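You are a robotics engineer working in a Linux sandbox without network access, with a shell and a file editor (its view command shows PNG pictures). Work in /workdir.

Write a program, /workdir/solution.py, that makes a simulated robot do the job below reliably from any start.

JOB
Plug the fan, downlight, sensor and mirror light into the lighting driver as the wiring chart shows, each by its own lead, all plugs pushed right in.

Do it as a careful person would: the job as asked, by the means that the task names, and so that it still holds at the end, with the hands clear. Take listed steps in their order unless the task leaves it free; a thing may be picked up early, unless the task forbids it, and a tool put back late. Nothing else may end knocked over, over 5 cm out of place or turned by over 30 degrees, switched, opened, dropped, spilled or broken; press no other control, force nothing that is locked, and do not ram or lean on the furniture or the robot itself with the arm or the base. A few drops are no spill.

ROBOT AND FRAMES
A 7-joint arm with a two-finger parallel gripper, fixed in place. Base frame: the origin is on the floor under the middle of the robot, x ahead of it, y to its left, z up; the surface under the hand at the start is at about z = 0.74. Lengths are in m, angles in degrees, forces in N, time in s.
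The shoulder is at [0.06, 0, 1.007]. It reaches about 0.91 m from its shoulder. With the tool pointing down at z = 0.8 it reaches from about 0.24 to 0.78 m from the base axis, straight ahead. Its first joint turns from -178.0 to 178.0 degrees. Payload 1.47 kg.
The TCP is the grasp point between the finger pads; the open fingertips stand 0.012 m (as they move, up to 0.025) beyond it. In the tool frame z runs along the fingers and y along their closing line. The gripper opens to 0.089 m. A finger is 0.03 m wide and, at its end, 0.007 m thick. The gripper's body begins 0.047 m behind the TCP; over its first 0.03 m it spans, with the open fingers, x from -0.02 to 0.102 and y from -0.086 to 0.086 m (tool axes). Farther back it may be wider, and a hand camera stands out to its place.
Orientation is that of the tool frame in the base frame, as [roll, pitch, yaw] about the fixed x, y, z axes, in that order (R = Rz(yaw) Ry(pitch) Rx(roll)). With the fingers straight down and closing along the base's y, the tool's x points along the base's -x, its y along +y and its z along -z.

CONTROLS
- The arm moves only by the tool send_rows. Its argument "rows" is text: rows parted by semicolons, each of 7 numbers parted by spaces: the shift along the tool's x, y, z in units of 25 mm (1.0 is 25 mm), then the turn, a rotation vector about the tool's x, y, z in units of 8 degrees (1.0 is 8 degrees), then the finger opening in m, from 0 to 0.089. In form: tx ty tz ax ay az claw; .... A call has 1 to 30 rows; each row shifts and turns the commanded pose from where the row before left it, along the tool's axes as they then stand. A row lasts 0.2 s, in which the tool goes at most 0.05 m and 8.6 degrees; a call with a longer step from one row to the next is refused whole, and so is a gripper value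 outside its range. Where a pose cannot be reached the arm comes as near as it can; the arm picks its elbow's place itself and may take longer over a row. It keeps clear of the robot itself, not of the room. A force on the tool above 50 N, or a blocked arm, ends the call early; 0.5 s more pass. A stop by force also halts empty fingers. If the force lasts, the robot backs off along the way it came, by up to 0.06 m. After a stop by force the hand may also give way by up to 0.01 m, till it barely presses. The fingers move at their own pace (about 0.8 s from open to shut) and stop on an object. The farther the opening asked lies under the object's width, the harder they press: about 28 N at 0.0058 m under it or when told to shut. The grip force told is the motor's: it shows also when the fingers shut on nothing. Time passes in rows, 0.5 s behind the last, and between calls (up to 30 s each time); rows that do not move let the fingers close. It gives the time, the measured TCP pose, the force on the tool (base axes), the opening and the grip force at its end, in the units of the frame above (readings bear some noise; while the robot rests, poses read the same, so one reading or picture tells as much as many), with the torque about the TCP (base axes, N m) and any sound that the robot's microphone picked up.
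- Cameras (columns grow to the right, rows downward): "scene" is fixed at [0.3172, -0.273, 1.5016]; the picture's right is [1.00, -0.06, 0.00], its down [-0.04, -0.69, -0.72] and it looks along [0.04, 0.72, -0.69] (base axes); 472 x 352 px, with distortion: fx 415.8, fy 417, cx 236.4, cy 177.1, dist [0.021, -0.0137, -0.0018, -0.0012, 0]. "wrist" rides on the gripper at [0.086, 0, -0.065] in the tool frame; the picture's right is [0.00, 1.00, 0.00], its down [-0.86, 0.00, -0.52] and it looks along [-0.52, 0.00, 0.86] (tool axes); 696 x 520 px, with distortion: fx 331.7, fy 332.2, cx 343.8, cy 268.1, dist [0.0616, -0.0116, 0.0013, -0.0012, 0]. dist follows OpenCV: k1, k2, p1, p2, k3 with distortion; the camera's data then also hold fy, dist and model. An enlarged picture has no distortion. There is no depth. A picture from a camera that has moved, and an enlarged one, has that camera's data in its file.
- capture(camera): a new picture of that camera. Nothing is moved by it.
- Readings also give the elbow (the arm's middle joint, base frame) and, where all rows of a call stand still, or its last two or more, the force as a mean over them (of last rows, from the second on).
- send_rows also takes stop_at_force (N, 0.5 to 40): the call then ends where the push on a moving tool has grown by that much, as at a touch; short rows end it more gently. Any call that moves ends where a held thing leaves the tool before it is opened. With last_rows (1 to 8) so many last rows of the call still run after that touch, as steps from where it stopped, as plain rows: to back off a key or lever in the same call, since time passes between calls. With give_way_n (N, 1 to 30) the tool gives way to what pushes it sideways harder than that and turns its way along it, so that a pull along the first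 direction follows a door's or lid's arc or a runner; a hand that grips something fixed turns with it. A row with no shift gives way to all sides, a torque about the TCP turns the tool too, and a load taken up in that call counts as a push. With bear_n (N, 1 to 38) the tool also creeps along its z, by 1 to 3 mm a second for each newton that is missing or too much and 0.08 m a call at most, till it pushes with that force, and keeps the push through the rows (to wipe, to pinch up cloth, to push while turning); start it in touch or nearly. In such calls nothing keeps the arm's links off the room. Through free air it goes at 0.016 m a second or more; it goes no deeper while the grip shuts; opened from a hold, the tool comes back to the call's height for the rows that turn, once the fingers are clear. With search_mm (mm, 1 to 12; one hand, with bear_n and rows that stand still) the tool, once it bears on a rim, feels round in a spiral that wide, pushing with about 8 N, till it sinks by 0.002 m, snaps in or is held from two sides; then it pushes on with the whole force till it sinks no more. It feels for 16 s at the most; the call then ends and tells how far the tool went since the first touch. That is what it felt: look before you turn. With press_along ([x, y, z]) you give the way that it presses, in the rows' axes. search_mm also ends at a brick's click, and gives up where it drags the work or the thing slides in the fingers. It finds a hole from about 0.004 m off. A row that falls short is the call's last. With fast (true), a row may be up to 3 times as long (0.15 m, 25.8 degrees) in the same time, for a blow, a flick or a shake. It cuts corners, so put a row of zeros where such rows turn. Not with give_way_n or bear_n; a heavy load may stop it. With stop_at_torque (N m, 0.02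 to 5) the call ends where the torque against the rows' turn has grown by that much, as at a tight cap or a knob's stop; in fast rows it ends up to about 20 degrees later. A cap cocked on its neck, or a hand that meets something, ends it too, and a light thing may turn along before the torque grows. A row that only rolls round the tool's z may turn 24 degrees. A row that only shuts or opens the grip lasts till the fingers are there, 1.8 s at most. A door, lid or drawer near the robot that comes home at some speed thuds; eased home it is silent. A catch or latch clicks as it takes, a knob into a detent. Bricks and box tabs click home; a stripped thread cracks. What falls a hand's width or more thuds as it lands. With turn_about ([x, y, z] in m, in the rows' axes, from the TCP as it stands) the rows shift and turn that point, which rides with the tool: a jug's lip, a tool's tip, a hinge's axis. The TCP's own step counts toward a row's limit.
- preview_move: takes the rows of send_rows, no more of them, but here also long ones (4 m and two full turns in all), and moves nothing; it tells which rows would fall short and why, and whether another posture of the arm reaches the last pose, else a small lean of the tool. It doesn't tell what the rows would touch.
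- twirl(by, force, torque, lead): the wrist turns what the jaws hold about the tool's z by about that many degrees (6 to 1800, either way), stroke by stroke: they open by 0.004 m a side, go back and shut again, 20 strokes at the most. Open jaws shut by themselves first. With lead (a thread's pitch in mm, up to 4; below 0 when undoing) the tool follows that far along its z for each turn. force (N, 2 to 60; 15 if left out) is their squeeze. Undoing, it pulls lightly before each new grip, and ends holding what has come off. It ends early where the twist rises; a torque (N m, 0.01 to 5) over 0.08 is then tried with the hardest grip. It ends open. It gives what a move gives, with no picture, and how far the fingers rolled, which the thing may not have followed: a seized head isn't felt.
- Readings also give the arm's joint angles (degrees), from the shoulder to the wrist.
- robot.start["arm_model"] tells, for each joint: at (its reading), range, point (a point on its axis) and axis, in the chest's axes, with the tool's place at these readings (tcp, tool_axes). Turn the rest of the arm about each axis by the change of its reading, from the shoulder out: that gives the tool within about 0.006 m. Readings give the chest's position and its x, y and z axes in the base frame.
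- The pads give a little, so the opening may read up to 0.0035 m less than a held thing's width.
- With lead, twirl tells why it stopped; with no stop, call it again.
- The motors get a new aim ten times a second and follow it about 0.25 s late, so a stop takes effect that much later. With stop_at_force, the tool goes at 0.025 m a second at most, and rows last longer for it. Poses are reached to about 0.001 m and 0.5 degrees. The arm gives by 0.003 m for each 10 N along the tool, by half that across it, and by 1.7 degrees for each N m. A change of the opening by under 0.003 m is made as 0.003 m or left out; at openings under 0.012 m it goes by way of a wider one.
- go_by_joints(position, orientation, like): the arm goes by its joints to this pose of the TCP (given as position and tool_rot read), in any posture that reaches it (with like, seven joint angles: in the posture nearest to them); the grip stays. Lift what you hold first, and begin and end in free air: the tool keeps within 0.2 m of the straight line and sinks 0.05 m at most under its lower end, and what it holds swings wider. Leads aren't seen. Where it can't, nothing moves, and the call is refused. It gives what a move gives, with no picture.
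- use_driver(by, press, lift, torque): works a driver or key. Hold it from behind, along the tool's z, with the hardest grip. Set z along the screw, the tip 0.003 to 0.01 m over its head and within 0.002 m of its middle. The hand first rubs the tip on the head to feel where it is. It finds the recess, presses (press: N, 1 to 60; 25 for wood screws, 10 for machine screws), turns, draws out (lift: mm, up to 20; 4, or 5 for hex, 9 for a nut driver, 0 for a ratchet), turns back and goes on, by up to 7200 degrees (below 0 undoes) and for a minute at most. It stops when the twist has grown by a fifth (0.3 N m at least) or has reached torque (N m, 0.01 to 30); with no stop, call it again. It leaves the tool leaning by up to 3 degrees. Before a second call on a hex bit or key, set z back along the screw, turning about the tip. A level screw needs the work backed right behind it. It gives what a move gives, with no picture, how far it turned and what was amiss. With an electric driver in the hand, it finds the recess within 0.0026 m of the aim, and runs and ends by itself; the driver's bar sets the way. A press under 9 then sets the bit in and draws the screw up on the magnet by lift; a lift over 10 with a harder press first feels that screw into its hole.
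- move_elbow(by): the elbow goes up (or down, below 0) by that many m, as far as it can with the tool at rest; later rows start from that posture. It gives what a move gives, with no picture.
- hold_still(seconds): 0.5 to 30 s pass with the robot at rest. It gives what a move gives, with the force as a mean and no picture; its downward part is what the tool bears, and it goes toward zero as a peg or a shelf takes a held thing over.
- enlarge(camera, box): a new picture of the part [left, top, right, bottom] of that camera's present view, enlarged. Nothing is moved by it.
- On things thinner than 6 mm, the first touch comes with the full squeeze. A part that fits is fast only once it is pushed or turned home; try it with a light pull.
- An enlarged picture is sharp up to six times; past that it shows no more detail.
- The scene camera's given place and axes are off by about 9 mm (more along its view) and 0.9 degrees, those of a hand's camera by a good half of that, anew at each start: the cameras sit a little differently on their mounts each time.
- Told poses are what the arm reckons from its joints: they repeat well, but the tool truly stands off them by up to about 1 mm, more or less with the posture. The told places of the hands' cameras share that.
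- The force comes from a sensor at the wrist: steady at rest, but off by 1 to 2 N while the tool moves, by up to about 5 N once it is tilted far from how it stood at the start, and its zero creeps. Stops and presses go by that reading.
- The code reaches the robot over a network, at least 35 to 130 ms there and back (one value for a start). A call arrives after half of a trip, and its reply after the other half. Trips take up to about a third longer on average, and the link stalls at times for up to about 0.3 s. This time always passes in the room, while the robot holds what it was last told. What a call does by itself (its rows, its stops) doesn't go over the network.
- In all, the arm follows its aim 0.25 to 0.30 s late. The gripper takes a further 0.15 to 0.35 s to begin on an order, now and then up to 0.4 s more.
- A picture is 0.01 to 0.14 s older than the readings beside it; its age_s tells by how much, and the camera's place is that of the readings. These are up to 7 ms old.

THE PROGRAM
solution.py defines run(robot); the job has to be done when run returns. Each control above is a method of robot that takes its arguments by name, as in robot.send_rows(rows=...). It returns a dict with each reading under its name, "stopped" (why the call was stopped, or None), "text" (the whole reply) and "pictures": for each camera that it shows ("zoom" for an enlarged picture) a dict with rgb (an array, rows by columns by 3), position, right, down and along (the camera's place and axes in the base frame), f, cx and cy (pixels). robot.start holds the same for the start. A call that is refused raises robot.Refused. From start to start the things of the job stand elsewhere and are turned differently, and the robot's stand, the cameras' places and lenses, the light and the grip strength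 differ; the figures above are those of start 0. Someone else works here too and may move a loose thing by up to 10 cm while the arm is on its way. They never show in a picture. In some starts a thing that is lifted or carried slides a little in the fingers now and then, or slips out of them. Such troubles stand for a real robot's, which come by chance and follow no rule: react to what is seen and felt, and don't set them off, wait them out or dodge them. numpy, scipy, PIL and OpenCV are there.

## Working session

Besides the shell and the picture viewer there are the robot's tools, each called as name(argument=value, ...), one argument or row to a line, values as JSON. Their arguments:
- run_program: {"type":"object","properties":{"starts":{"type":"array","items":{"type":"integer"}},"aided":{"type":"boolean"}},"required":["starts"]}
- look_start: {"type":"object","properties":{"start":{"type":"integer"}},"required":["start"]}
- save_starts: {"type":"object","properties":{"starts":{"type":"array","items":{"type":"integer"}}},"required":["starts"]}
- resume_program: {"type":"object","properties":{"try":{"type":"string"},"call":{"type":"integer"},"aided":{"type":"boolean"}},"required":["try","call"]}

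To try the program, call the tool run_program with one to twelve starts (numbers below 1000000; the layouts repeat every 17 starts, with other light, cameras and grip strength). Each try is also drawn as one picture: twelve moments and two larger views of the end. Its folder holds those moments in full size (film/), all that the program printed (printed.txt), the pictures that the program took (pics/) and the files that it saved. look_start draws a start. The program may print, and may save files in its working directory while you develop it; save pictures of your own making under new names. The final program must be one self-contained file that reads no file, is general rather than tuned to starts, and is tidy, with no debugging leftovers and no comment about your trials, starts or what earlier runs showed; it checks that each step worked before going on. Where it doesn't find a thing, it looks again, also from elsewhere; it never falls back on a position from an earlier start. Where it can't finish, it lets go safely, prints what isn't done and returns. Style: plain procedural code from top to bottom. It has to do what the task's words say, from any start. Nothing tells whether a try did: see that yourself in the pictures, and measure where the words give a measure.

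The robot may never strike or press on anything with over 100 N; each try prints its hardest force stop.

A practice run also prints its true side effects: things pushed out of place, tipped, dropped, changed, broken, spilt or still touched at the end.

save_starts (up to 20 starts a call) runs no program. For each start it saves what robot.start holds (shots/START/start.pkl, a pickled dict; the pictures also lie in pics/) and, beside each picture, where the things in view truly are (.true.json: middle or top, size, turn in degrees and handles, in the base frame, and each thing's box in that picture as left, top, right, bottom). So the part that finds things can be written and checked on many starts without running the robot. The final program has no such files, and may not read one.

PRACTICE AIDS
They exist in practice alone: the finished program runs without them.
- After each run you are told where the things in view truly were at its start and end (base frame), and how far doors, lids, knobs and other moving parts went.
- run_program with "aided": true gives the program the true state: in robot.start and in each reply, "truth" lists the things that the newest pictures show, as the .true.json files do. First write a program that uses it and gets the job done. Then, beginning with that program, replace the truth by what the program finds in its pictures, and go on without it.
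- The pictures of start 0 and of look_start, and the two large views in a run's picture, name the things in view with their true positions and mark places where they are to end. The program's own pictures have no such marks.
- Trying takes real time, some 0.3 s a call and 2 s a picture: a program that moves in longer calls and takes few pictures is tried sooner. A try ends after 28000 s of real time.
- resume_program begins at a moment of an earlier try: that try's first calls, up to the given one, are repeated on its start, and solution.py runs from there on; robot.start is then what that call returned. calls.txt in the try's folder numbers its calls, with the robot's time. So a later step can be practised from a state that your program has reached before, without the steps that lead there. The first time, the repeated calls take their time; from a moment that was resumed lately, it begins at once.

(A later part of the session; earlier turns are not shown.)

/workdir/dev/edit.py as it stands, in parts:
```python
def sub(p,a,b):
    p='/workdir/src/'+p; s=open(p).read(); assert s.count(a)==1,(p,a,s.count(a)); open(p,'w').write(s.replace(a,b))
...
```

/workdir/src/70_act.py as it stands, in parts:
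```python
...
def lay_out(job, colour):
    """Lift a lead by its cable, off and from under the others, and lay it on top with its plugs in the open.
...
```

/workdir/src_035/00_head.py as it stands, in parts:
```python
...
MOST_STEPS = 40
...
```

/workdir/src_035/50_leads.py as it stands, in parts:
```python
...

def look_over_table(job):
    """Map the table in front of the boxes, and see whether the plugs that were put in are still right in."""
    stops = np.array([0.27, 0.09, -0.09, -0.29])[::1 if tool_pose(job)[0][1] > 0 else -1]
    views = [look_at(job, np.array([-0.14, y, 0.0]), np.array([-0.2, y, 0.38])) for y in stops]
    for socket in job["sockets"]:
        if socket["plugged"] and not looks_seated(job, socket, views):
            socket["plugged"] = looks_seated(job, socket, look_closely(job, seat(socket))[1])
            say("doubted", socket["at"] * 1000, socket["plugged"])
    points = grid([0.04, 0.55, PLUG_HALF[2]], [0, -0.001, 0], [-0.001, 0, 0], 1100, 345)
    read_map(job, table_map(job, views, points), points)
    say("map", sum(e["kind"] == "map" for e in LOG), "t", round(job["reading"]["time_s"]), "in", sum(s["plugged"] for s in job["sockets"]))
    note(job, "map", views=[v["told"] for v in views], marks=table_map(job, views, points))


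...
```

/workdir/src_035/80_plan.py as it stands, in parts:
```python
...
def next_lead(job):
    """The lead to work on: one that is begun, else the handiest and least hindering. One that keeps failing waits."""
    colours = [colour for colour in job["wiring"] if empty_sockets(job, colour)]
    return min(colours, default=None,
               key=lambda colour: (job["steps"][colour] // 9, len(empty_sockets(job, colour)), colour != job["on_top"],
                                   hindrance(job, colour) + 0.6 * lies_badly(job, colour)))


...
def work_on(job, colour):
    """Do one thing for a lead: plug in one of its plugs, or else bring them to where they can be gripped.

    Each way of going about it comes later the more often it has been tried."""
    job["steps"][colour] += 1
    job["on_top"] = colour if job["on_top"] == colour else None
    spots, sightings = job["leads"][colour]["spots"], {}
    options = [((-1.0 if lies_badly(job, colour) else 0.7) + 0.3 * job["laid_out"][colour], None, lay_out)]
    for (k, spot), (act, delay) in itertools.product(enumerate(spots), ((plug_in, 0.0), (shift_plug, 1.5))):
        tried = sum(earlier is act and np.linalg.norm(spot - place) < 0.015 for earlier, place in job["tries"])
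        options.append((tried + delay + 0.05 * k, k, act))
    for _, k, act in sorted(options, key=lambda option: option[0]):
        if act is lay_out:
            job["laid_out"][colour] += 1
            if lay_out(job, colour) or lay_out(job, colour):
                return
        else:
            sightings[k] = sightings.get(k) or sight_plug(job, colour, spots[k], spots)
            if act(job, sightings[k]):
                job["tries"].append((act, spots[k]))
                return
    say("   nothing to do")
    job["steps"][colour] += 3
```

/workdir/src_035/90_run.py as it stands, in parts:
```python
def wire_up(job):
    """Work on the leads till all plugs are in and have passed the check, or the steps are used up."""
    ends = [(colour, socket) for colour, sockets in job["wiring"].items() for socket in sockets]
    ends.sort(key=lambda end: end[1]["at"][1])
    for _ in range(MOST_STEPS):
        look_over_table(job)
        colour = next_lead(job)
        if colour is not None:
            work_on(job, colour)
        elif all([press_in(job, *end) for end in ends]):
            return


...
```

```bash
cd /workdir && python3 - <<'EOF'
exec(open('dev/edit.py').read())
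sub('80_plan.py','''    Each way of going about it comes later the more often it has been tried."""''','''    Each way of going about it comes later the more often it has been tried. Tells whether one was open."""''')
sub('80_plan.py','''            if lay_out(job, colour) or lay_out(job, colour):
                return
''','''            if lay_out(job, colour) or lay_out(job, colour):
                return True
''')
sub('80_plan.py','''                job["tries"].append((act, spots[k]))
                return
''','''                job["tries"].append((act, spots[k]))
                return True
''')
sub('80_plan.py','''    job["steps"][colour] += 3
''','''    job["steps"][colour] += 3
    return False
''')
sub('90_run.py','''    """Work on the leads till all plugs are in and have passed the check, or the steps are used up."""
''','''    """Work on the leads till all plugs are in and have passed the check, or the steps are used up.

    After a step that found nothing to take hold of, the table is looked over from elsewhere."""
''')
sub('90_run.py','''    for _ in range(MOST_STEPS):
        look_over_table(job)
        colour = next_lead(job)
        if colour is not None:
            work_on(job, colour)
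''','''    fruitless = 0
    for _ in range(MOST_STEPS):
        look_over_table(job, (0.0, 0.06, -0.06)[fruitless % 3])
        colour = next_lead(job)
        if colour is not None:
            fruitless = 0 if work_on(job, colour) else fruitless + 1
''')
sub('50_leads.py','''def look_over_table(job):
''','''def look_over_table(job, aside):
''')
sub('50_leads.py','''np.array([-0.2, y, 0.38])) for y in stops]''','''np.array([-0.2, y + aside, 0.38])) for y in stops]''')
EOF
grep -n "look_over_table" src/*.py dev/*.py | head -20; cat dev/build.sh; cat dev/x_fault2.py; cat dev/common.py; cat src/20_motion.py
```

```text
src/50_leads.py:145:def look_over_table(job, aside):
src/90_run.py:9:        look_over_table(job, (0.0, 0.06, -0.06)[fruitless % 3])
dev/run_naive.py:12:            marks,points=look_over_table(job)
dev/run_naive.py:28:    look_over_table(job); print(done,'in',round(time.time()-t))
dev/solution_032.py:731:def look_over_table(job):
dev/solution_032.py:1385:        look_over_table(job)
dev/solution_035.py:731:def look_over_table(job):
dev/solution_035.py:1385:        look_over_table(job)
dev/x_creep.py:42:    survey(job); job["wiring"] = read_chart(job); look_over_table(job)
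dev/x_creep.py:45:        lift_try(job, c, V[(k + j) % 5]); look_over_table(job)
dev/x_lift.py:81:    survey(job); job["wiring"] = read_chart(job); look_over_table(job)
dev/x_lift.py:83:    look_over_table(job)
dev/x_lift.py:85:    look_over_table(job)
dev/x_pull.py:11:    look_over_table(job)
dev/x_pull2.py:11:    look_over_table(job)
dev/x_slide.py:6:    survey(job); job["wiring"] = read_chart(job); look_over_table(job)
dev/x_slide.py:11:        look_over_table(job)
#!/bin/bash
cd /workdir; python3 - "$@" <<'PY'
import glob,sys
parts=[open(f).read().strip('\n') for f in sorted(glob.glob('src/*.py'))+sys.argv[1:]]
open('solution.py','w').write('\n\n\n'.join(parts)+'\n')
PY
python3 -m py_compile solution.py
RNG=None
plain_haul, plain_pick_up, plain_survey = haul, pick_up, survey
def survey(job):
    global RNG
    RNG=np.random.default_rng(int(np.asarray(job["robot"].start["pictures"]["wrist"]["rgb"]).sum()))
    return plain_survey(job)
def haul(job, position, angles=None):
    start=tool_pose(job)
    if job["claw"]==CABLE_WIDTH/2 and job["reading"]["grip_width"]>0.001 and max(start[0][2],position[2])>0.07 and sys._getframe(1).f_code.co_name!="lay_down" and RNG.random()<0.10:
        f=RNG.uniform(0.2,0.9); end=start[1] if angles is None else angles
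        plain_haul(job, start[0]+f*(np.array(position)-start[0]), start[1]+f*(np.array(end)-start[1]))
        say("   FAULT abort at",tool_pose(job)[0]*1000,"width",job["reading"]["grip_width"])
        return False
    return plain_haul(job, position, angles)
import sys
import pickle, time, traceback
import resource
LOG=[]; PK=open('log.pkl','wb'); TXT=open('log.txt','w')
np.set_printoptions(precision=3,suppress=True,linewidth=200)
def note(job,kind,**k):
    e=dict(kind=kind,frame=job['frame'],mount=job['mount'],table_colour=job.get('table_colour'),plugged=[s['at'] for s in job['sockets'] if s.get('plugged')],time=job['reading']['time_s'],**k)
    for key in ('views','enlarged'):
        if key in e: e[key]=[{**p,'rgb':cv2.imencode('.png',np.asarray(p['rgb']))[1]} for p in e[key]]
    if kind=='map': 
        so=[{**s,'pictures':[]} for s in job['sockets']]; wi={c:[so[[t is s for t in job['sockets']].index(True)] for s in ss] for c,ss in job['wiring'].items()}
        e['state']=pickle.dumps({**{q:job[q] for q in ('frame','mount','eye','table_colour')},'sockets':so,'wiring':wi})
    pickle.dump(e,PK); PK.flush(); LOG.append({'kind':kind})
def say(*a): print(*[np.round(x,1) if isinstance(x,np.ndarray) else round(float(x),4) if isinstance(x,float) else x for x in a],file=TXT,flush=True)
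def say_move(job,position,angles,options):
    p,a=tool_pose(job); r=job['reading']
    if options.get('stop_at_force') in (4,5): return
    loose=position[2]>0.12
    if r['stopped'] or np.linalg.norm(p-position)>(0.04 if loose else 0.004) or np.abs(a-angles).max()>(15 if loose else 3):
        I=lambda v:np.rint(v).astype(int).tolist()
        say('   MOVE',I(np.array(position)*1000),I(angles),'got',I(p*1000),I(a),'F',I(r['contact_force']),r['grip_width'],'J',I(r['joint angles']),str(r["stopped"])[16:70],r.get('heard',''))
def grip_text(g): return ' '.join(f"{q[:2]}={g[q]*(1000 if q in ('back','opening','beyond','floor') else 1):.3g}" for q in ('turn','lean','roll','back','opening','floor','socket_roll','beyond','touch') if q in g)
real_run=run
def run(robot):
    t=time.time()
    try: real_run(robot)
    except Exception: say(traceback.format_exc()); print(traceback.format_exc()[-300:])
    finally: say('MB',resource.getrusage(0).ru_maxrss//1024,'cpu',round(time.process_time()),'real',round(time.time()-t),'maps',sum(e['kind']=='map' for e in LOG))
# ---------------------------------------------------------------- moving and looking

def tool_axes(heading, pitch=0.0, roll=0.0):
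    """The tool's axes: its -x has that heading, pitch swings the fingers ahead, roll swings them to the left."""
    return Rotation.from_euler("ZXY", [heading, roll, -pitch], degrees=True).as_matrix() @ FINGERS_DOWN


def tool_angles(axes, near):
    """The heading, pitch and roll of the tool's axes, with the heading within half a turn of the given one."""
    heading, roll, pitch = Rotation.from_matrix(axes @ FINGERS_DOWN).as_euler("ZXY", degrees=True)
    return np.array([near + wrap(heading - near), -pitch, roll])


def shoulder(job):
    origin, basis = job["frame"]
    return (SHOULDER - origin) @ basis


def azimuth(job, point):
    """The heading from the shoulder to a point."""
    return bearing(point - shoulder(job))


def tool_pose(job):
    """The TCP and the tool's heading, pitch and roll. The heading counts the wrist's whole turns."""
    origin, basis = job["frame"]
    reading = job["reading"]
    position = (np.array(reading["position"], float) - origin) @ basis
    axes = basis.T @ Rotation.from_euler("xyz", reading["tool_rot"], degrees=True).as_matrix()
    return position, tool_angles(axes, azimuth(job, position) - 180.0 - reading["joint angles"][6])


def rows_between(job, start, end, step, turn_step):
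    """The rows of a straight move from one position and set of angles to another."""
    shift, turn = np.subtract(end[0], start[0]), np.subtract(end[1], start[1])
    count = int(np.ceil(max(np.linalg.norm(shift) / step, np.abs(turn).sum() / turn_step, 1.0)))
    axes = [tool_axes(*(start[1] + turn * k / count)) for k in range(count + 1)]
    return [[*(shift / count @ a / 0.025), *(Rotation.from_matrix(a.T @ b).as_rotvec(degrees=True) / 8.0), job["claw"]]
            for a, b in zip(axes, axes[1:])]


def as_text(rows):
    return "; ".join(" ".join(f"{value:.5f}" for value in row) for row in rows)


def send(job, rows, **options):
    job["reading"] = job["robot"].send_rows(rows=as_text(rows), **options)
    job["heard"] += str(job["reading"].get("heard", ""))
    return job["reading"]


def move(job, position, angles=None, step=0.04, **options):
    """Go in a straight line to a position and to a heading, pitch and roll. Tells whether the tool got there."""
    start = tool_pose(job)
    angles = start[1] if angles is None else angles
    rows = rows_between(job, start, (position, angles), step, 8.0)
    for first in range(0, len(rows), 30):
        reading = send(job, rows[first:first + 30], **options)
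        if reading["stopped"] or "out of reach" in reading["text"]:
            break
    reached, reached_angles = tool_pose(job)
    say_move(job, position, angles, options)
    return (not reading["stopped"] and np.linalg.norm(reached - position) < 0.004
            and np.abs(reached_angles - angles).max() < 3.0)


def facing(job, point):
    """The heading nearest to the boxes' that the wrist can take over that point."""
    return min(azimuth(job, point) - 10.0, 0.0)


def overhang(position, angles):
    """By how much, to the left, the hand or the wrist would stand out over an end of the table, where a wall may be."""
    ys = (position + np.array([[0, 0, 0], [0.08, 0, -0.08], [0, 0, -0.33]]) @ tool_axes(*angles).T)[:, 1]
    return max(ys.max() - TABLE_END + 0.06, 0.0) + min(ys.min() + TABLE_END - 0.06, 0.0)


def unwind(job, position):
    """If the elbow has swung aside or the wrist is wound up, go by the joints to a plain posture over that place."""
    origin, basis = job["frame"]
    x, y = np.clip(position[0], -0.16, -0.12), np.clip(position[1], -0.25, 0.25)
    position = np.array([x, y, max(position[2], SWING_HEIGHT)])
    (start, angles), joints, heading = tool_pose(job), job["reading"]["joint angles"], facing(job, position)
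    if abs(joints[0] - bearing(job["reading"]["position"] - SHOULDER)) < 45 and abs(angles[0] - heading) < 120:
        return
    move(job, [start[0], start[1], max(start[2], SWING_HEIGHT)])
    move(job, [min(start[0], -0.12), np.clip(start[1], -0.3, 0.3), max(start[2], SWING_HEIGHT)])
    place = origin + basis @ position
    like = [bearing(place - SHOULDER), 20, 0, 100, 0, 60, azimuth(job, position) - 180 - heading]
    orientation = Rotation.from_matrix(basis @ tool_axes(heading)).as_euler("xyz", degrees=True)
    if tool_pose(job)[0][2] > SWING_HEIGHT - 0.04:
        try:
            job["reading"] = job["robot"].go_by_joints(position=place.tolist(), orientation=orientation.tolist(),
                                                       like=like)
        except job["robot"].Refused as refusal:
            print("The arm keeps its posture:", refusal)


def within_reach(job, poses):
    """Whether the arm could go through these poses from where it stands."""
    if any(overhang(*pose) for pose in poses):
        return False
    poses = [tool_pose(job)] + list(poses)
    rows = [row for a, b in zip(poses, poses[1:]) for row in rows_between(job, a, b, 0.25, 45.0)]
    try:
        return "short" not in job["robot"].preview_move(rows=as_text(rows))["text"]
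    except job["robot"].Refused:
        return False


def set_claw(job, opening):
    """Open or shut the fingers; gives the width that they came to."""
    job["claw"] = opening
    return send(job, [[0, 0, 0, 0, 0, 0, opening]])["grip_width"]


def look(job, camera="wrist", box=None):
    if box is None:
        picture = job["robot"].capture(camera=camera)["pictures"][camera]
    else:
        picture = job["robot"].enlarge(camera=camera, box=[int(v) for v in box])["pictures"]["zoom"]
    return as_view(picture, job["frame"], job["mount"] if camera == "wrist" else np.zeros(6))


def look_from(job, eye, angles):
    """Put the hand camera at that place, with the tool at those angles, and take a picture."""
    position = np.asarray(eye, float) - tool_axes(*angles) @ job["eye"]
    position[1] -= overhang(position, angles)
    unwind(job, position)
    if not move(job, position, angles):
        unwind(job, position)
        move(job, position, angles)
    return look(job)


def close_up(job, view, target, size):
    """The part of the hand camera's view that shows that much around the target, enlarged."""
    height, width = view["rgb"].shape[:2]
    half = np.array([width / height, 1.0]) * view["focus"][0] * size / 2 / np.linalg.norm(target - view["eye"])
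    half = np.minimum(half, [width / 2, height / 2])
    middle = np.clip(project(view, target), half, [width, height] - half)
    return look(job, box=[*(middle - half), *(middle + half)])


def look_at(job, target, eye):
    """A picture from that place, with the target clear of the fingers and of the picture's sides."""
    heading = min(facing(job, target), facing(job, eye))
    ahead, aside = (np.degrees(np.arctan2((target - eye) @ level(way), eye[2] - target[2]))
                    for way in (heading, heading + 90))
    return look_from(job, eye, (heading, 0.7 * ahead - 12.0, aside - np.clip(aside, -35.0, 35.0)))
```

```bash
cd /workdir && cat > dev/x_aside.py <<'EOF'
plain_look_over=look_over_table
COUNT=[0]
def look_over_table(job, aside):
    COUNT[0]+=1
    return plain_look_over(job,(0.06,-0.06)[COUNT[0]%2])
EOF
dev/build.sh dev/common.py dev/x_aside.py && echo built && grep -n "TABLE_END\b" src/00_head.py
```

```text
built
35:TABLE_FRONT, TABLE_END = -0.264, 0.60   # x of the front edge and y of either end, in the row's frame
```

run_program(
  starts=[700,701,702,703,704,705,706,707],
  aided=true,
)

```text
start 700: the program ran to its end; ended at 924 s after 551 calls; force stops 0; side effects: none; picture: runs/044_start700/film.png
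truly, at the start (base frame, m): blue lead middle [0.519, 0.256, 0.743]; blue plug middle [0.41, 0.327, 0.747], turned -115.0 degrees; blue plug middle [0.42, 0.37, 0.747], turned 90.0 degrees; yellow lead middle [0.202, 0.402, 0.743]; yellow plug middle [0.29, 0.28, 0.747], turned -165.0 degrees; yellow plug middle [0.318, 0.315, 0.747], turned -118.0 degrees; red lead middle [0.211, 0.473, 0.743]; red plug middle [0.31, 0.376, 0.747], turned -46.0 degrees; red plug middle [0.347, 0.4, 0.747], turned 141.0 degrees; green lead middle [0.446, 0.078, 0.743]; green plug middle [0.354, 0.193, 0.747], turned -90.0 degrees; green plug middle [0.392, 0.215, 0.747], turned -141.0 degrees; wiring chart middle [0.577, 0.66, 0.873], turned -41.0 degrees
truly, at the end (base frame, m): blue lead middle [0.196, 0.402, 0.754]; blue plug middle [0.275, 0.516, 0.776], turned 129.0 degrees; blue plug middle [0.354, 0.437, 0.775], turned 47.0 degrees; yellow lead middle [0.356, 0.243, 0.753]; yellow plug middle [0.53, 0.261, 0.776], turned -131.0 degrees; yellow plug middle [0.386, 0.405, 0.776], turned -155.0 degrees; red lead middle [0.218, 0.418, 0.756]; red plug middle [0.419, 0.372, 0.775], turned -126.0 degrees; red plug middle [0.173, 0.618, 0.775], turned -132.0 degrees; green lead middle [0.45, 0.157, 0.755]; green plug middle [0.452, 0.34, 0.776], turned 21.0 degrees; green plug middle [0.633, 0.159, 0.776], turned 29.0 degrees
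The arm keeps its posture: it found no way there; nothing moved
All eight plugs are in, as the chart shows.

start 701: the program ran to its end; ended at 966 s after 566 calls; force stops 0; side effects: none; picture: runs/044_start701/film.png
truly, at the start (base frame, m): blue lead middle [0.603, 0.293, 0.744]; blue plug middle [0.496, 0.387, 0.747], turned 133.0 degrees; blue plug middle [0.525, 0.419, 0.747], turned 152.0 degrees; yellow lead middle [0.181, 0.583, 0.744]; yellow plug middle [0.22, 0.441, 0.747], turned 75.0 degrees; yellow plug middle [0.258, 0.459, 0.747], turned -65.0 degrees; red lead middle [0.174, 0.55, 0.744]; red plug middle [0.302, 0.48, 0.747], turned 160.0 degrees; red plug middle [0.32, 0.52, 0.747], turned -15.0 degrees; green lead middle [0.564, 0.25, 0.743]; green plug middle [0.437, 0.325, 0.747], turned -71.0 degrees; green plug middle [0.465, 0.359, 0.747], turned -122.0 degrees
truly, at the end (base frame, m): blue lead middle [0.301, 0.504, 0.753]; blue plug middle [0.275, 0.658, 0.776], turned 132.0 degrees; blue plug middle [0.354, 0.579, 0.776], turned -135.0 degrees; yellow lead middle [0.37, 0.438, 0.755]; yellow plug middle [0.53, 0.403, 0.776], turned -113.0 degrees; yellow plug middle [0.386, 0.547, 0.776], turned 145.0 degrees; red lead middle [0.22, 0.558, 0.754]; red plug middle [0.419, 0.514, 0.776], turned -141.0 degrees; red plug middle [0.173, 0.76, 0.775], turned -51.0 degrees; green lead middle [0.45, 0.298, 0.755]; green plug middle [0.451, 0.481, 0.776], turned 63.0 degrees; green plug middle [0.632, 0.301, 0.776], turned 47.0 degrees
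All eight plugs are in, as the chart shows.

start 702: the program ran to its end; ended at 846 s after 512 calls; force stops 0; side effects: none; picture: runs/044_start702/film.png
truly, at the start (base frame, m): blue lead middle [0.48, -0.071, 0.743]; blue plug middle [0.411, 0.051, 0.747], turned 166.0 degrees; blue plug middle [0.447, 0.075, 0.747], turned 108.0 degrees; yellow lead middle [0.304, 0.372, 0.743]; yellow plug middle [0.338, 0.229, 0.747], turned -158.0 degrees; yellow plug middle [0.379, 0.245, 0.747], turned 68.0 degrees; red lead middle [0.468, 0.292, 0.743]; red plug middle [0.456, 0.151, 0.747], turned 60.0 degrees; red plug middle [0.499, 0.146, 0.747], turned 90.0 degrees; green lead middle [0.378, -0.012, 0.743]; green plug middle [0.338, 0.13, 0.747], turned -113.0 degrees; green plug middle [0.382, 0.136, 0.747], turned -164.0 degrees
truly, at the end (base frame, m): blue lead middle [0.38, 0.208, 0.758]; blue plug middle [0.51, 0.27, 0.776], turned 23.0 degrees; blue plug middle [0.51, 0.159, 0.776], turned -5.0 degrees; yellow lead middle [0.374, 0.01, 0.753]; yellow plug middle [0.51, -0.09, 0.776], turned 160.0 degrees; yellow plug middle [0.51, 0.113, 0.776], turned 167.0 degrees; red lead middle [0.398, 0.236, 0.755]; red plug middle [0.51, 0.067, 0.776], turned -152.0 degrees; red plug middle [0.51, 0.415, 0.776], turned -145.0 degrees; green lead middle [0.38, -0.109, 0.753]; green plug middle [0.509, 0.021, 0.775], turned -6.0 degrees; green plug middle [0.51, -0.235, 0.776], turned -9.0 degrees
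All eight plugs are in, as the chart shows.

start 703: the program ran to its end; ended at 1051 s after 629 calls; force stops 0; side effects: none; picture: runs/044_start703/film.png
truly, at the start (base frame, m): blue lead middle [0.508, 0.306, 0.743]; blue plug middle [0.391, 0.395, 0.747], turned -2.0 degrees; blue plug middle [0.423, 0.426, 0.747], turned -25.0 degrees; yellow lead middle [0.204, 0.512, 0.743]; yellow plug middle [0.283, 0.388, 0.747], turned -130.0 degrees; yellow plug middle [0.316, 0.416, 0.747], turned 63.0 degrees; red lead middle [0.252, 0.665, 0.743]; red plug middle [0.309, 0.544, 0.747], turned 24.0 degrees; red plug middle [0.352, 0.553, 0.747], turned 122.0 degrees; green lead middle [0.509, 0.141, 0.743]; green plug middle [0.41, 0.25, 0.747], turned -87.0 degrees; green plug middle [0.447, 0.275, 0.747], turned -137.0 degrees
truly, at the end (base frame, m): blue lead middle [0.243, 0.489, 0.754]; blue plug middle [0.311, 0.622, 0.776], turned 63.0 degrees; blue plug middle [0.389, 0.544, 0.776], turned 39.0 degrees; yellow lead middle [0.397, 0.344, 0.753]; yellow plug middle [0.565, 0.367, 0.776], turned 52.0 degrees; yellow plug middle [0.422, 0.511, 0.776], turned -147.0 degrees; red lead middle [0.259, 0.52, 0.756]; red plug middle [0.454, 0.479, 0.776], turned -121.0 degrees; red plug middle [0.208, 0.725, 0.776], turned -153.0 degrees; green lead middle [0.486, 0.262, 0.755]; green plug middle [0.487, 0.446, 0.776], turned 34.0 degrees; green plug middle [0.668, 0.265, 0.776], turned 36.0 degrees
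All eight plugs are in, as the chart shows.

start 704: the program ran to its end; ended at 933 s after 549 calls; force stops 0; side effects: none; picture: runs/044_start704/film.png
truly, at the start (base frame, m): blue lead middle [0.427, 0.327, 0.743]; blue plug middle [0.342, 0.446, 0.747], turned 14.0 degrees; blue plug middle [0.38, 0.467, 0.747], turned 95.0 degrees; yellow lead middle [0.133, 0.482, 0.743]; yellow plug middle [0.242, 0.383, 0.747], turned -141.0 degrees; yellow plug middle [0.266, 0.42, 0.747], turned -132.0 degrees; red lead middle [0.199, 0.616, 0.743]; red plug middle [0.297, 0.507, 0.747], turned 47.0 degrees; red plug middle [0.325, 0.541, 0.747], turned 84.0 degrees; green lead middle [0.453, 0.183, 0.743]; green plug middle [0.355, 0.294, 0.747], turned 169.0 degrees; green plug middle [0.39, 0.314, 0.747], turned -76.0 degrees
truly, at the end (base frame, m): blue lead middle [0.22, 0.512, 0.754]; blue plug middle [0.275, 0.657, 0.776], turned 70.0 degrees; blue plug middle [0.354, 0.579, 0.775], turned 53.0 degrees; yellow lead middle [0.363, 0.378, 0.753]; yellow plug middle [0.529, 0.403, 0.776], turned -152.0 degrees; yellow plug middle [0.386, 0.546, 0.776], turned -130.0 degrees; red lead middle [0.218, 0.557, 0.755]; red plug middle [0.419, 0.514, 0.776], turned -139.0 degrees; red plug middle [0.173, 0.76, 0.776], turned -82.0 degrees; green lead middle [0.45, 0.297, 0.756]; green plug middle [0.451, 0.481, 0.776], turned 64.0 degrees; green plug middle [0.632, 0.301, 0.776], turned 36.0 degrees
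All eight plugs are in, as the chart shows.

start 705: the program ran to its end; ended at 1023 s after 603 calls; force stops 0; side effects: none; picture: runs/044_start705/film.png
truly, at the start (base frame, m): blue lead middle [0.577, 0.145, 0.743]; blue plug middle [0.479, 0.253, 0.747], turned -30.0 degrees; blue plug middle [0.512, 0.279, 0.747], turned 116.0 degrees; yellow lead middle [0.166, 0.446, 0.745]; yellow plug middle [0.243, 0.314, 0.747], turned 95.0 degrees; yellow plug middle [0.259, 0.344, 0.747], turned -64.0 degrees; red lead middle [0.223, 0.437, 0.743]; red plug middle [0.343, 0.356, 0.747], turned 154.0 degrees; red plug middle [0.364, 0.392, 0.747], turned 126.0 degrees; green lead middle [0.546, 0.122, 0.744]; green plug middle [0.416, 0.185, 0.747], turned -49.0 degrees; green plug middle [0.436, 0.222, 0.747], turned -78.0 degrees
truly, at the end (base frame, m): blue lead middle [0.254, 0.433, 0.778]; blue plug middle [0.311, 0.551, 0.776], turned 42.0 degrees; blue plug middle [0.389, 0.473, 0.776], turned 66.0 degrees; yellow lead middle [0.396, 0.274, 0.753]; yellow plug middle [0.565, 0.297, 0.775], turned -111.0 degrees; yellow plug middle [0.422, 0.44, 0.776], turned -115.0 degrees; red lead middle [0.252, 0.452, 0.755]; red plug middle [0.454, 0.408, 0.776], turned -124.0 degrees; red plug middle [0.208, 0.654, 0.775], turned -141.0 degrees; green lead middle [0.487, 0.19, 0.755]; green plug middle [0.487, 0.375, 0.776], turned 38.0 degrees; green plug middle [0.668, 0.194, 0.776], turned 19.0 degrees
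All eight plugs are in, as the chart shows.

start 706: the program ran to its end; ended at 914 s after 547 calls; force stops 0; side effects: none; picture: runs/044_start706/film.png
truly, at the start (base frame, m): blue lead middle [0.482, 0.348, 0.743]; blue plug middle [0.35, 0.415, 0.747], turned -12.0 degrees; blue plug middle [0.375, 0.45, 0.747], turned 4.0 degrees; yellow lead middle [0.16, 0.544, 0.743]; yellow plug middle [0.194, 0.402, 0.747], turned -52.0 degrees; yellow plug middle [0.235, 0.417, 0.747], turned 129.0 degrees; red lead middle [0.092, 0.628, 0.744]; red plug middle [0.23, 0.571, 0.747], turned -10.0 degrees; red plug middle [0.238, 0.621, 0.747], turned -5.0 degrees; green lead middle [0.412, 0.289, 0.743]; green plug middle [0.271, 0.332, 0.747], turned -56.0 degrees; green plug middle [0.29, 0.371, 0.747], turned -106.0 degrees
truly, at the end (base frame, m): blue lead middle [0.181, 0.479, 0.755]; blue plug middle [0.24, 0.622, 0.777], turned -139.0 degrees; blue plug middle [0.319, 0.544, 0.776], turned 114.0 degrees; yellow lead middle [0.335, 0.372, 0.76]; yellow plug middle [0.494, 0.368, 0.776], turned -146.0 degrees; yellow plug middle [0.351, 0.511, 0.776], turned -74.0 degrees; red lead middle [0.183, 0.522, 0.755]; red plug middle [0.384, 0.479, 0.776], turned -136.0 degrees; red plug middle [0.137, 0.725, 0.776], turned -73.0 degrees; green lead middle [0.414, 0.262, 0.757]; green plug middle [0.416, 0.446, 0.776], turned 59.0 degrees; green plug middle [0.597, 0.265, 0.776], turned 33.0 degrees
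All eight plugs are in, as the chart shows.

start 707: the program ran to its end; ended at 954 s after 554 calls; force stops 0; side effects: none; picture: runs/044_start707/film.png
truly, at the start (base frame, m): blue lead middle [0.525, 0.252, 0.743]; blue plug middle [0.405, 0.314, 0.747], turned -121.0 degrees; blue plug middle [0.417, 0.356, 0.747], turned 139.0 degrees; yellow lead middle [0.019, 0.475, 0.743]; yellow plug middle [0.125, 0.373, 0.747], turned -117.0 degrees; yellow plug middle [0.151, 0.409, 0.747], turned 76.0 degrees; red lead middle [0.184, 0.544, 0.743]; red plug middle [0.249, 0.412, 0.747], turned 32.0 degrees; red plug middle [0.285, 0.437, 0.747], turned 68.0 degrees; green lead middle [0.334, 0.194, 0.743]; green plug middle [0.278, 0.33, 0.747], turned -90.0 degrees; green plug middle [0.321, 0.34, 0.747], turned -157.0 degrees; wiring chart middle [0.535, 0.62, 0.873], turned -39.0 degrees
truly, at the end (base frame, m): blue lead middle [0.161, 0.436, 0.754]; blue plug middle [0.24, 0.551, 0.776], turned 61.0 degrees; blue plug middle [0.318, 0.473, 0.776], turned 57.0 degrees; yellow lead middle [0.328, 0.271, 0.753]; yellow plug middle [0.494, 0.297, 0.776], turned -120.0 degrees; yellow plug middle [0.351, 0.44, 0.776], turned -136.0 degrees; red lead middle [0.183, 0.451, 0.755]; red plug middle [0.383, 0.408, 0.775], turned -135.0 degrees; red plug middle [0.137, 0.654, 0.776], turned -117.0 degrees; green lead middle [0.413, 0.194, 0.755]; green plug middle [0.416, 0.375, 0.776], turned 43.0 degrees; green plug middle [0.597, 0.194, 0.776], turned 30.0 degrees
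All eight plugs are in, as the chart shows.
```

```bash
cd /workdir && python3 dev/final.py && python3 -m py_compile solution.py && sed -n 1,480p solution.py
```

```text
unused globals {'run'}
1434 lines; 0 over 120
"""Wire four fittings to the lighting driver, each by the lead that the wiring chart names.

The robot measures the sockets and reads the chart. Then, over and over, it maps the table and does one thing for one
lead: it plugs in one of its plugs, or lays the lead or a plug out where it can be gripped. Last it checks each plug.

Most of the work is done in the row's frame: its origin is on the table under the middle of the driver's front,
x points into the sockets, y to the left along the row of boxes, and z up. A plug is held from above with its pin
along the tool's -x, so that the hand camera looks over it at the socket. Lengths are in m, angles in degrees.
"""
import itertools

import cv2
import numpy as np
from scipy import ndimage
from scipy.optimize import least_squares, linear_sum_assignment
from scipy.sparse.csgraph import dijkstra, minimum_spanning_tree
from scipy.spatial import cKDTree
from scipy.spatial.transform import Rotation

# The robot.
BASE_FRAME = (np.zeros(3), np.eye(3))
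SHOULDER = np.array([0.06, 0.0, 1.007])
FINGERS_DOWN = np.diag([-1.0, 1.0, -1.0])
FINGERTIP = 0.025                       # beyond the TCP, with the fingers nearly shut
FINGER_WIDTH, FINGER_END = 0.030, 0.007
AJAR = 0.024                            # the opening that passes over a plug
# The hand as blocks, each from some height over the fingertips on: that height, its least and greatest tool x,
# and how far it stands out beyond a finger's pad.
HAND = ((0.0, -0.015, 0.015, 0.007), (0.016, -0.015, 0.015, 0.014), (0.043, -0.017, 0.017, 0.021),
        (0.051, -0.019, 0.019, 0.027), (0.057, -0.020, 0.020, 0.033), (0.062, -0.020, 0.020, 0.043),
        (0.066, -0.020, 0.020, 0.051), (0.071, -0.022, 0.103, 0.040), (0.095, -0.040, 0.103, 0.051))

# The bench and the parts.
TABLE_Z = 0.74
TABLE_FRONT, TABLE_END = -0.264, 0.60   # x of the front edge and y of either end, in the row's frame
BOX_HEIGHT = 0.070
DRIVER_TOP, DRIVER_LABEL = (0.095, 0.185), (0.041, 0.100)
SOCKET_HEIGHT, SOCKET_RADIUS = 0.036, 0.0036
PLUG_HALF = np.array([0.015, 0.007, 0.007])
PLUG_ROUNDING = 0.003
PIN_LENGTH = 0.010
CABLE_WIDTH = 0.004
LEAD_LENGTH = 0.535                     # between the middles of its plugs

# How the robot works.
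CARRY_HEIGHT, TRAVEL_HEIGHT, SWING_HEIGHT = 0.10, 0.15, 0.25
TOUCH_FORCE, SNAG_FORCE, PUSH_FORCE = 4, 6, 24
MOST_STRAIN = 55                        # degrees of the wrist's turn that the elbow may have to make up for
MOST_SWING = 103                        # the elbow's heading, beyond which it nears the pole on the robot's stand
MOST_GAP = 0.0007                       # between a plug that is right in and its socket
MOST_STEPS = 40
# Where the hand camera stands to see the driver and the sockets: x, y, z, and the tool's heading and pitch.
DRIVER_VIEWS = ((-0.14, 0.0, 0.34, -10, 6), (-0.14, 0.08, 0.34, -20, 15), (-0.20, -0.08, 0.36, -10, 15))
SOCKET_VIEWS = ((-0.09, 0.36, 0.19, -55, 0), (-0.16, 0.28, 0.15, 10, 25), (-0.14, 0.22, 0.18, 30, 5),
                (-0.16, 0.12, 0.15, 0, 25), (-0.16, -0.02, 0.15, -10, 25), (-0.09, 0.0, 0.19, -65, 0),
                (-0.16, -0.15, 0.15, -20, 25), (-0.16, -0.28, 0.15, -25, 25), (-0.10, -0.22, 0.19, -70, 0))

# What a pixel shows. A lead's hue is log(red / green) and log(blue / green), less those of the table.
BLUE, YELLOW, RED, GREEN, DARK, BARE, HIDDEN, WANTED = range(8)
NAMES = {BLUE: "blue", YELLOW: "yellow", RED: "red", GREEN: "green"}
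HUES = {BLUE: (-0.63, 0.85), YELLOW: (0.03, -0.92), RED: (0.87, 0.14), GREEN: (-0.85, -0.17)}
DIMMEST = {BLUE: 0.30, YELLOW: 0.55, RED: 0.42, GREEN: 0.27}        # anything dimmer is its glow or its reflection


# ---------------------------------------------------------------- camera geometry

def unit(v):
    v = np.asarray(v, float)
    return v / np.maximum(np.linalg.norm(v, axis=-1, keepdims=True), 1e-12)


def level(heading):
    """The level unit vector of a heading in degrees."""
    return np.array([np.cos(np.radians(heading)), np.sin(np.radians(heading)), 0.0])


def bearing(v):
    return float(np.degrees(np.arctan2(v[1], v[0])))


def wrap(angle):
    return (angle + 180.0) % 360.0 - 180.0


def as_view(picture, frame, mount):
    """A picture with its camera put into the given frame and corrected by the mount's error."""
    origin, basis = frame
    axes = np.array([picture["right"], picture["down"], picture["along"]], float)
    left, _, right = np.linalg.svd(axes)
    axes = left @ right @ basis
    eye = (np.asarray(picture["position"], float) - origin) @ basis + mount[:3] @ axes
    return {"told": picture, "rgb": np.asarray(picture["rgb"])[..., :3], "eye": eye,
            "axes": Rotation.from_rotvec(mount[3:]).as_matrix() @ axes,
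            "focus": np.array([picture["f"], picture.get("fy", picture["f"])], float),
            "centre": np.array([picture["cx"], picture["cy"]], float),
            "dist": np.asarray(picture.get("dist", np.zeros(5)), float)}


def distort(xy, dist):
    k1, k2, p1, p2, k3 = dist
    x, y = xy[..., 0], xy[..., 1]
    r2 = x * x + y * y
    gain = 1 + r2 * (k1 + r2 * (k2 + r2 * k3))
    return np.stack([x * gain + 2 * p1 * x * y + p2 * (r2 + 2 * x * x),
                     y * gain + 2 * p2 * x * y + p1 * (r2 + 2 * y * y)], -1)


def project(view, points):
    """The pixels of points; those behind or far beside the camera land outside the picture."""
    local = (np.asarray(points, float) - view["eye"]) @ view["axes"].T
    xy = local[..., :2] / np.maximum(local[..., 2:], 1e-6)
    far = (xy ** 2).sum(-1, keepdims=True) > 2.5
    return np.where(far, -1000.0, distort(np.where(far, 0.0, xy), view["dist"]) * view["focus"] + view["centre"])


def rays(view, pixels):
    seen = (np.asarray(pixels, float) - view["centre"]) / view["focus"]
    xy = seen
    for _ in range(8):
        xy = xy + seen - distort(xy, view["dist"])
    return unit(np.concatenate([xy, np.ones_like(xy[..., :1])], -1) @ view["axes"])


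def on_plane(view, pixels, axis, value):
    """Where the pixels' rays meet the plane on which the given coordinate has the given value."""
    ray = rays(view, pixels)
    return view["eye"] + ray * ((value - view["eye"][axis]) / ray[..., axis])[..., None]


def grid(corner, across, down, columns, rows):
    """The points of a flat grid, as an array of rows by columns by 3."""
    i, j = np.meshgrid(np.arange(columns), np.arange(rows))
    return np.asarray(corner, float) + i[..., None] * np.asarray(across) + j[..., None] * np.asarray(down)


def sample(view, image, points):
    """The image's values at the points, and which of the points are in the picture."""
    uv = project(view, points).astype(np.float32)
    height, width = image.shape[:2]
    inside = (uv[..., 0] >= 0) & (uv[..., 1] >= 0) & (uv[..., 0] <= width - 1) & (uv[..., 1] <= height - 1)
    if image.ndim == 3:
        return cv2.remap(image, uv[..., 0], uv[..., 1], cv2.INTER_LINEAR), inside
    return ndimage.map_coordinates(image, [uv[..., 1], uv[..., 0]], np.float32, order=1), inside


def grey(view):
    return view["rgb"].astype(np.float32).mean(2)


def disc(diameter):
    size = max(1, int(round(diameter))) | 1
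    return cv2.getStructuringElement(cv2.MORPH_ELLIPSE, (size, size))


def chroma(rgb):
    """log(red / green) and log(blue / green): the same in light and shade."""
    smooth = cv2.GaussianBlur(rgb.astype(np.float32), (0, 0), 0.8) + 4
    return np.log(smooth[..., [0, 2]] / smooth[..., 1:2])


def colours_in(job, view):
    """The picture with each pixel marked as a lead's colour, as DARK, or as BARE."""
    if "colours" not in view:
        tint = chroma(view["rgb"]) - job["table_colour"]
        brightness = cv2.GaussianBlur(view["rgb"].max(2).astype(np.float32), (0, 0), 0.8)
        brightness /= np.percentile(brightness, 70)
        marks = np.where(brightness < 0.33, DARK, BARE).astype(np.uint8)
        for colour, hue in HUES.items():
            hue = np.array(hue, np.float32) / np.dot(hue, hue)
            toward, aside = tint @ hue, np.abs(tint[..., 0] * hue[1] - tint[..., 1] * hue[0])
            palest = np.where((brightness > 1.15) & (colour == YELLOW), 0.38, 0.5)
            strong = (toward > palest) & (aside < 0.45 * toward) & (brightness > DIMMEST[colour])
            gloss = (toward > 0.25) & (aside < toward) & (brightness > 0.9) & ndimage.binary_fill_holes(strong)
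            marks[strong | gloss] = colour
        view["colours"] = marks
    return view["colours"]


def colours_at(job, view, points, marks=None):
    """The marks of the points in the hand camera's picture; HIDDEN outside it and behind the fingers."""
    marks = colours_in(job, view) if marks is None else marks
    uv = np.rint(project(view, points)).astype(int)
    inside = ((uv >= 0) & (uv < marks.shape[::-1])).all(-1)
    local = (points - view["eye"]) @ view["axes"].T
    across, down = local[..., 0] / local[..., 2], local[..., 1] / local[..., 2]
    seen = inside & ((down < 0.085) | (np.abs(across) > 0.14 + 0.72 * down))
    return np.where(seen, marks[uv[..., 1] * seen, uv[..., 0] * seen], HIDDEN).astype(np.uint8)


# ---------------------------------------------------------------- moving and looking

def tool_axes(heading, pitch=0.0, roll=0.0):
    """The tool's axes: its -x has that heading, pitch swings the fingers ahead, roll swings them to the left."""
    return Rotation.from_euler("ZXY", [heading, roll, -pitch], degrees=True).as_matrix() @ FINGERS_DOWN


def tool_angles(axes, near):
    """The heading, pitch and roll of the tool's axes, with the heading within half a turn of the given one."""
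    heading, roll, pitch = Rotation.from_matrix(axes @ FINGERS_DOWN).as_euler("ZXY", degrees=True)
    return np.array([near + wrap(heading - near), -pitch, roll])


def shoulder(job):
    origin, basis = job["frame"]
    return (SHOULDER - origin) @ basis


def azimuth(job, point):
    """The heading from the shoulder to a point."""
    return bearing(point - shoulder(job))


def tool_pose(job):
    """The TCP and the tool's heading, pitch and roll. The heading counts the wrist's whole turns."""
    origin, basis = job["frame"]
    reading = job["reading"]
    position = (np.array(reading["position"], float) - origin) @ basis
    axes = basis.T @ Rotation.from_euler("xyz", reading["tool_rot"], degrees=True).as_matrix()
    return position, tool_angles(axes, azimuth(job, position) - 180.0 - reading["joint angles"][6])


def rows_between(job, start, end, step, turn_step):
    """The rows of a straight move from one position and set of angles to another."""
    shift, turn = np.subtract(end[0], start[0]), np.subtract(end[1], start[1])
    count = int(np.ceil(max(np.linalg.norm(shift) / step, np.abs(turn).sum() / turn_step, 1.0)))
    axes = [tool_axes(*(start[1] + turn * k / count)) for k in range(count + 1)]
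    return [[*(shift / count @ a / 0.025), *(Rotation.from_matrix(a.T @ b).as_rotvec(degrees=True) / 8.0), job["claw"]]
            for a, b in zip(axes, axes[1:])]


def as_text(rows):
    return "; ".join(" ".join(f"{value:.5f}" for value in row) for row in rows)


def send(job, rows, **options):
    job["reading"] = job["robot"].send_rows(rows=as_text(rows), **options)
    job["heard"] += str(job["reading"].get("heard", ""))
    return job["reading"]


def move(job, position, angles=None, step=0.04, **options):
    """Go in a straight line to a position and to a heading, pitch and roll. Tells whether the tool got there."""
    start = tool_pose(job)
    angles = start[1] if angles is None else angles
    rows = rows_between(job, start, (position, angles), step, 8.0)
    for first in range(0, len(rows), 30):
        reading = send(job, rows[first:first + 30], **options)
        if reading["stopped"] or "out of reach" in reading["text"]:
            break
    reached, reached_angles = tool_pose(job)
    return (not reading["stopped"] and np.linalg.norm(reached - position) < 0.004
            and np.abs(reached_angles - angles).max() < 3.0)


def facing(job, point):
    """The heading nearest to the boxes' that the wrist can take over that point."""
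    return min(azimuth(job, point) - 10.0, 0.0)


def overhang(position, angles):
    """By how much, to the left, the hand or the wrist would stand out over an end of the table, where a wall may be."""
    ys = (position + np.array([[0, 0, 0], [0.08, 0, -0.08], [0, 0, -0.33]]) @ tool_axes(*angles).T)[:, 1]
    return max(ys.max() - TABLE_END + 0.06, 0.0) + min(ys.min() + TABLE_END - 0.06, 0.0)


def unwind(job, position):
    """If the elbow has swung aside or the wrist is wound up, go by the joints to a plain posture over that place."""
    origin, basis = job["frame"]
    x, y = np.clip(position[0], -0.16, -0.12), np.clip(position[1], -0.25, 0.25)
    position = np.array([x, y, max(position[2], SWING_HEIGHT)])
    (start, angles), joints, heading = tool_pose(job), job["reading"]["joint angles"], facing(job, position)
    if abs(joints[0] - bearing(job["reading"]["position"] - SHOULDER)) < 45 and abs(angles[0] - heading) < 120:
        return
    move(job, [start[0], start[1], max(start[2], SWING_HEIGHT)])
    move(job, [min(start[0], -0.12), np.clip(start[1], -0.3, 0.3), max(start[2], SWING_HEIGHT)])
    place = origin + basis @ position
    like = [bearing(place - SHOULDER), 20, 0, 100, 0, 60, azimuth(job, position) - 180 - heading]
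    orientation = Rotation.from_matrix(basis @ tool_axes(heading)).as_euler("xyz", degrees=True)
    if tool_pose(job)[0][2] > SWING_HEIGHT - 0.04:
        try:
            job["reading"] = job["robot"].go_by_joints(position=place.tolist(), orientation=orientation.tolist(),
                                                       like=like)
        except job["robot"].Refused as refusal:
            print("The arm keeps its posture:", refusal)


def within_reach(job, poses):
    """Whether the arm could go through these poses from where it stands."""
    if any(overhang(*pose) for pose in poses):
        return False
    poses = [tool_pose(job)] + list(poses)
    rows = [row for a, b in zip(poses, poses[1:]) for row in rows_between(job, a, b, 0.25, 45.0)]
    try:
        return "short" not in job["robot"].preview_move(rows=as_text(rows))["text"]
    except job["robot"].Refused:
        return False


def set_claw(job, opening):
    """Open or shut the fingers; gives the width that they came to."""
    job["claw"] = opening
    return send(job, [[0, 0, 0, 0, 0, 0, opening]])["grip_width"]


def look(job, camera="wrist", box=None):
    if box is None:
        picture = job["robot"].capture(camera=camera)["pictures"][camera]
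    else:
        picture = job["robot"].enlarge(camera=camera, box=[int(v) for v in box])["pictures"]["zoom"]
    return as_view(picture, job["frame"], job["mount"] if camera == "wrist" else np.zeros(6))


def look_from(job, eye, angles):
    """Put the hand camera at that place, with the tool at those angles, and take a picture."""
    position = np.asarray(eye, float) - tool_axes(*angles) @ job["eye"]
    position[1] -= overhang(position, angles)
    unwind(job, position)
    if not move(job, position, angles):
        unwind(job, position)
        move(job, position, angles)
    return look(job)


def close_up(job, view, target, size):
    """The part of the hand camera's view that shows that much around the target, enlarged."""
    height, width = view["rgb"].shape[:2]
    half = np.array([width / height, 1.0]) * view["focus"][0] * size / 2 / np.linalg.norm(target - view["eye"])
    half = np.minimum(half, [width / 2, height / 2])
    middle = np.clip(project(view, target), half, [width, height] - half)
    return look(job, box=[*(middle - half), *(middle + half)])


def look_at(job, target, eye):
    """A picture from that place, with the target clear of the fingers and of the picture's sides."""
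    heading = min(facing(job, target), facing(job, eye))
    ahead, aside = (np.degrees(np.arctan2((target - eye) @ level(way), eye[2] - target[2]))
                    for way in (heading, heading + 90))
    return look_from(job, eye, (heading, 0.7 * ahead - 12.0, aside - np.clip(aside, -35.0, 35.0)))


# ---------------------------------------------------------------- the driver, the fittings and their sockets

def row_frame(origin, heading):
    return np.asarray(origin, float), Rotation.from_euler("z", heading, degrees=True).as_matrix()


def driver_frame(picture):
    """The row's frame, roughly, from the driver's black top with its white label; None if that isn't in view."""
    view, step = as_view(picture, BASE_FRAME, np.zeros(6)), 0.004
    points = grid([-0.9, -0.9, TABLE_Z + BOX_HEIGHT], [0, step, 0], [step, 0, 0], 450, 450)
    top, inside = sample(view, np.log(cv2.GaussianBlur(grey(view), (0, 0), 0.7) + 8), points)
    offsets = grid([-30 * step, -30 * step, 0], [0, step, 0], [step, 0, 0], 61, 61)
    best, frame = 0.86, None
    for heading in np.arange(0, 180, 2.5):
        deep, wide = np.abs(offsets @ level(heading)), np.abs(offsets @ level(heading + 90))
        lid = (deep < DRIVER_TOP[0] / 2 - step) & (wide < DRIVER_TOP[1] / 2 - step)
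        label = (deep < DRIVER_LABEL[0] / 2) & (wide < DRIVER_LABEL[1] / 2)
        weight = (lid / lid.sum()).astype(np.float32)
        pattern = (weight * (label - label[lid].mean()) / label[lid].std()).astype(np.float32)
        variance = cv2.filter2D(top * top, -1, weight) - cv2.filter2D(top, -1, weight) ** 2
        score = cv2.filter2D(top, -1, pattern) / np.sqrt(np.maximum(variance, 0.04))
        score[cv2.filter2D(inside.astype(np.float32), -1, weight) < 0.999] = 0
        at = np.unravel_index(score.argmax(), score.shape)
        if score[at] > best:
            ahead = heading if level(heading) @ (points[at] - SHOULDER) > 0 else heading - 180
            best = score[at]
            frame = row_frame(points[at] - level(ahead) * DRIVER_TOP[0] / 2 - [0, 0, BOX_HEIGHT], ahead)
    return frame


def confirm_driver(job, picture):
    """If the picture shows the driver, go and look at it from above.

    If it is really there, note the row's frame and the table's colour. Tells whether it was."""
    job["frame"] = driver_frame(picture) or BASE_FRAME
    if job["frame"] is BASE_FRAME:
        return False
    for x, y, z, heading, pitch in DRIVER_VIEWS:
        picture = look_from(job, (x, y, z), (heading, pitch, 0.0))["told"]
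        frame = driver_frame(picture)
        if frame is not None:
            view = as_view(picture, frame, job["mount"])
            table = grid([-0.04, 0.25, 0], [0, -0.005, 0], [-0.005, 0, 0], 100, 30)
            tint, inside = sample(view, chroma(view["rgb"]), table)
            job["frame"], job["table_colour"] = frame, np.median(tint[inside], 0)
            return True
    job["frame"] = BASE_FRAME
    return False


def find_driver(job):
    """Find the driver in the first pictures, or else by looking round from above. Tells whether it was found."""
    cameras = ("wrist", "scene")
    if any(confirm_driver(job, job["robot"].start["pictures"][camera]) for camera in cameras):
        return True
    for heading in (50, 85, 50, 15, -20, -55, -90):
        move(job, SHOULDER + level(heading) * 0.40 + [0, 0, 0.11], (heading - 10, 22, 0))
        if any(confirm_driver(job, look(job, camera)["told"]) for camera in cameras):
            return True
    return False


def peak_offset(before, at, after):
    return 0.5 * (before - after) / min(before - 2 * at + after, -1e-9)


def holes_in(view, left, right, reach):
    """The sockets seen on the row's front between two values of y, within reach of the sockets' height.

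    Each comes as its pixel and whether it is a port of the driver (a bright ring) or a fitting's (a dark dot)."""
    step, margin = 0.0004, 16
    columns, rows = int((left - right) / step) + 2 * margin, int(2 * reach / step) + 2 * margin
    corner = np.array([0, left + margin * step, SOCKET_HEIGHT + reach + margin * step])
    front, inside = sample(view, grey(view), grid(corner, [0, -step, 0], [0, 0, -step], columns, rows))
    radius = np.hypot(*np.mgrid[-margin:margin + 1, -margin:margin + 1]) * step
    dot = cv2.GaussianBlur((radius > SOCKET_RADIUS).astype(np.float32), (0, 0), 1.2)
    ring = np.exp(-0.5 * ((radius - SOCKET_RADIUS) / 0.0006) ** 2).astype(np.float32) + 0.3 * dot
    inner = np.s_[margin:-margin, margin:-margin]
    whole = ndimage.minimum_filter(inside, 2 * margin + 1)[inner]
    surround = cv2.blur(front, (2 * margin + 1, 2 * margin + 1))[inner]
    middle = cv2.blur(front, (7, 7))[inner]
    holes = []
    for is_port, pattern, least, palest in ((True, ring, 0.6, 1.1), (False, dot, 0.85, 0.5)):
        score = cv2.matchTemplate(front, pattern, cv2.TM_CCOEFF_NORMED)
        peaks = (score == ndimage.maximum_filter(score, 2 * margin)) & (score > least)
        peaks &= whole & (middle < palest * surround)
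        for j, i in np.argwhere(peaks[1:-1, 1:-1]) + 1:
            across = i + margin + peak_offset(*score[j, i - 1:i + 2])
            down = j + margin + peak_offset(*score[j - 1:j + 2, i])
            holes.append((project(view, corner - [0, across * step, down * step]), is_port))
    return holes


def gather_holes(job, pictures, with_ports):
    """The sightings of sockets in the pictures, from left to right in one group for each socket."""
    sightings = []
    for picture in pictures:
        view = as_view(picture, job["frame"], job["mount"])
        for pixel, is_port in holes_in(view, 0.5, -0.5, 0.02):
            if with_ports or not is_port:
                sightings.append({"picture": picture, "pixel": pixel, "is_port": is_port,
                                  "at": on_plane(view, pixel, 2, SOCKET_HEIGHT)})
    sightings.sort(key=lambda s: -s["at"][1])
    gaps = [k for k in range(1, len(sightings))
            if sightings[k - 1]["at"][1] - sightings[k]["at"][1] > (0.012 if with_ports else 0.04)]
    groups = [sightings[a:b] for a, b in zip([0] + gaps, gaps + [len(sightings)])]
    return [group for group in groups if len(group) >= 2]


def calibrate(job, groups):
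    """Fit the camera's mount and the sockets' places to the sightings, and lay the row's frame through the sockets.

    Gives the median error in pixels."""
    def pixel_errors(x):
        return np.concatenate([project(as_view(s["picture"], job["frame"], x[:6]), place) - s["pixel"]
                               for group, place in zip(groups, x[6:].reshape(-1, 3)) for s in group])

    def errors(x):
        places = x[6:].reshape(-1, 3)
        off_line = places[:, 0] - np.polyval(np.polyfit(places[:, 1], places[:, 0], 1), places[:, 1])
        return np.concatenate([pixel_errors(x), x[:3] / 0.015, x[3:6] / 0.03, off_line / 0.001,
                               (places[:, 2] - places[:, 2].mean()) / 0.001])

    guess = np.concatenate([job["mount"]] + [np.median([s["at"] for s in group], 0) for group in groups])
    x = least_squares(errors, guess, x_scale=0.001, loss="soft_l1").x
    error = float(np.median(np.abs(pixel_errors(x))))
    origin, basis = job["frame"]
    places = x[6:].reshape(-1, 3)
    ports = [place for place, group in zip(places, groups) if group[0]["is_port"]]
    slope, offset = np.polyfit(places[:, 1], places[:, 0], 1)
    middle = np.mean(ports, 0)[1] if len(ports) == 4 else 0.0
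    new_origin = origin + basis @ [offset + slope * middle, middle, places[:, 2].mean() - SOCKET_HEIGHT]
    job["frame"] = row_frame(new_origin, bearing(basis @ [1.0, -slope, 0.0]))
    job["mount"] = x[:6]
    job["sockets"] = [{"at": (origin + basis @ place - new_origin) @ job["frame"][1], "is_port": group[0]["is_port"],
                       "pictures": [s["picture"] for s in group], "plugged": False, "stands_out": False, "presses": 0}
                      for place, group in zip(places, groups)]
    return error
```

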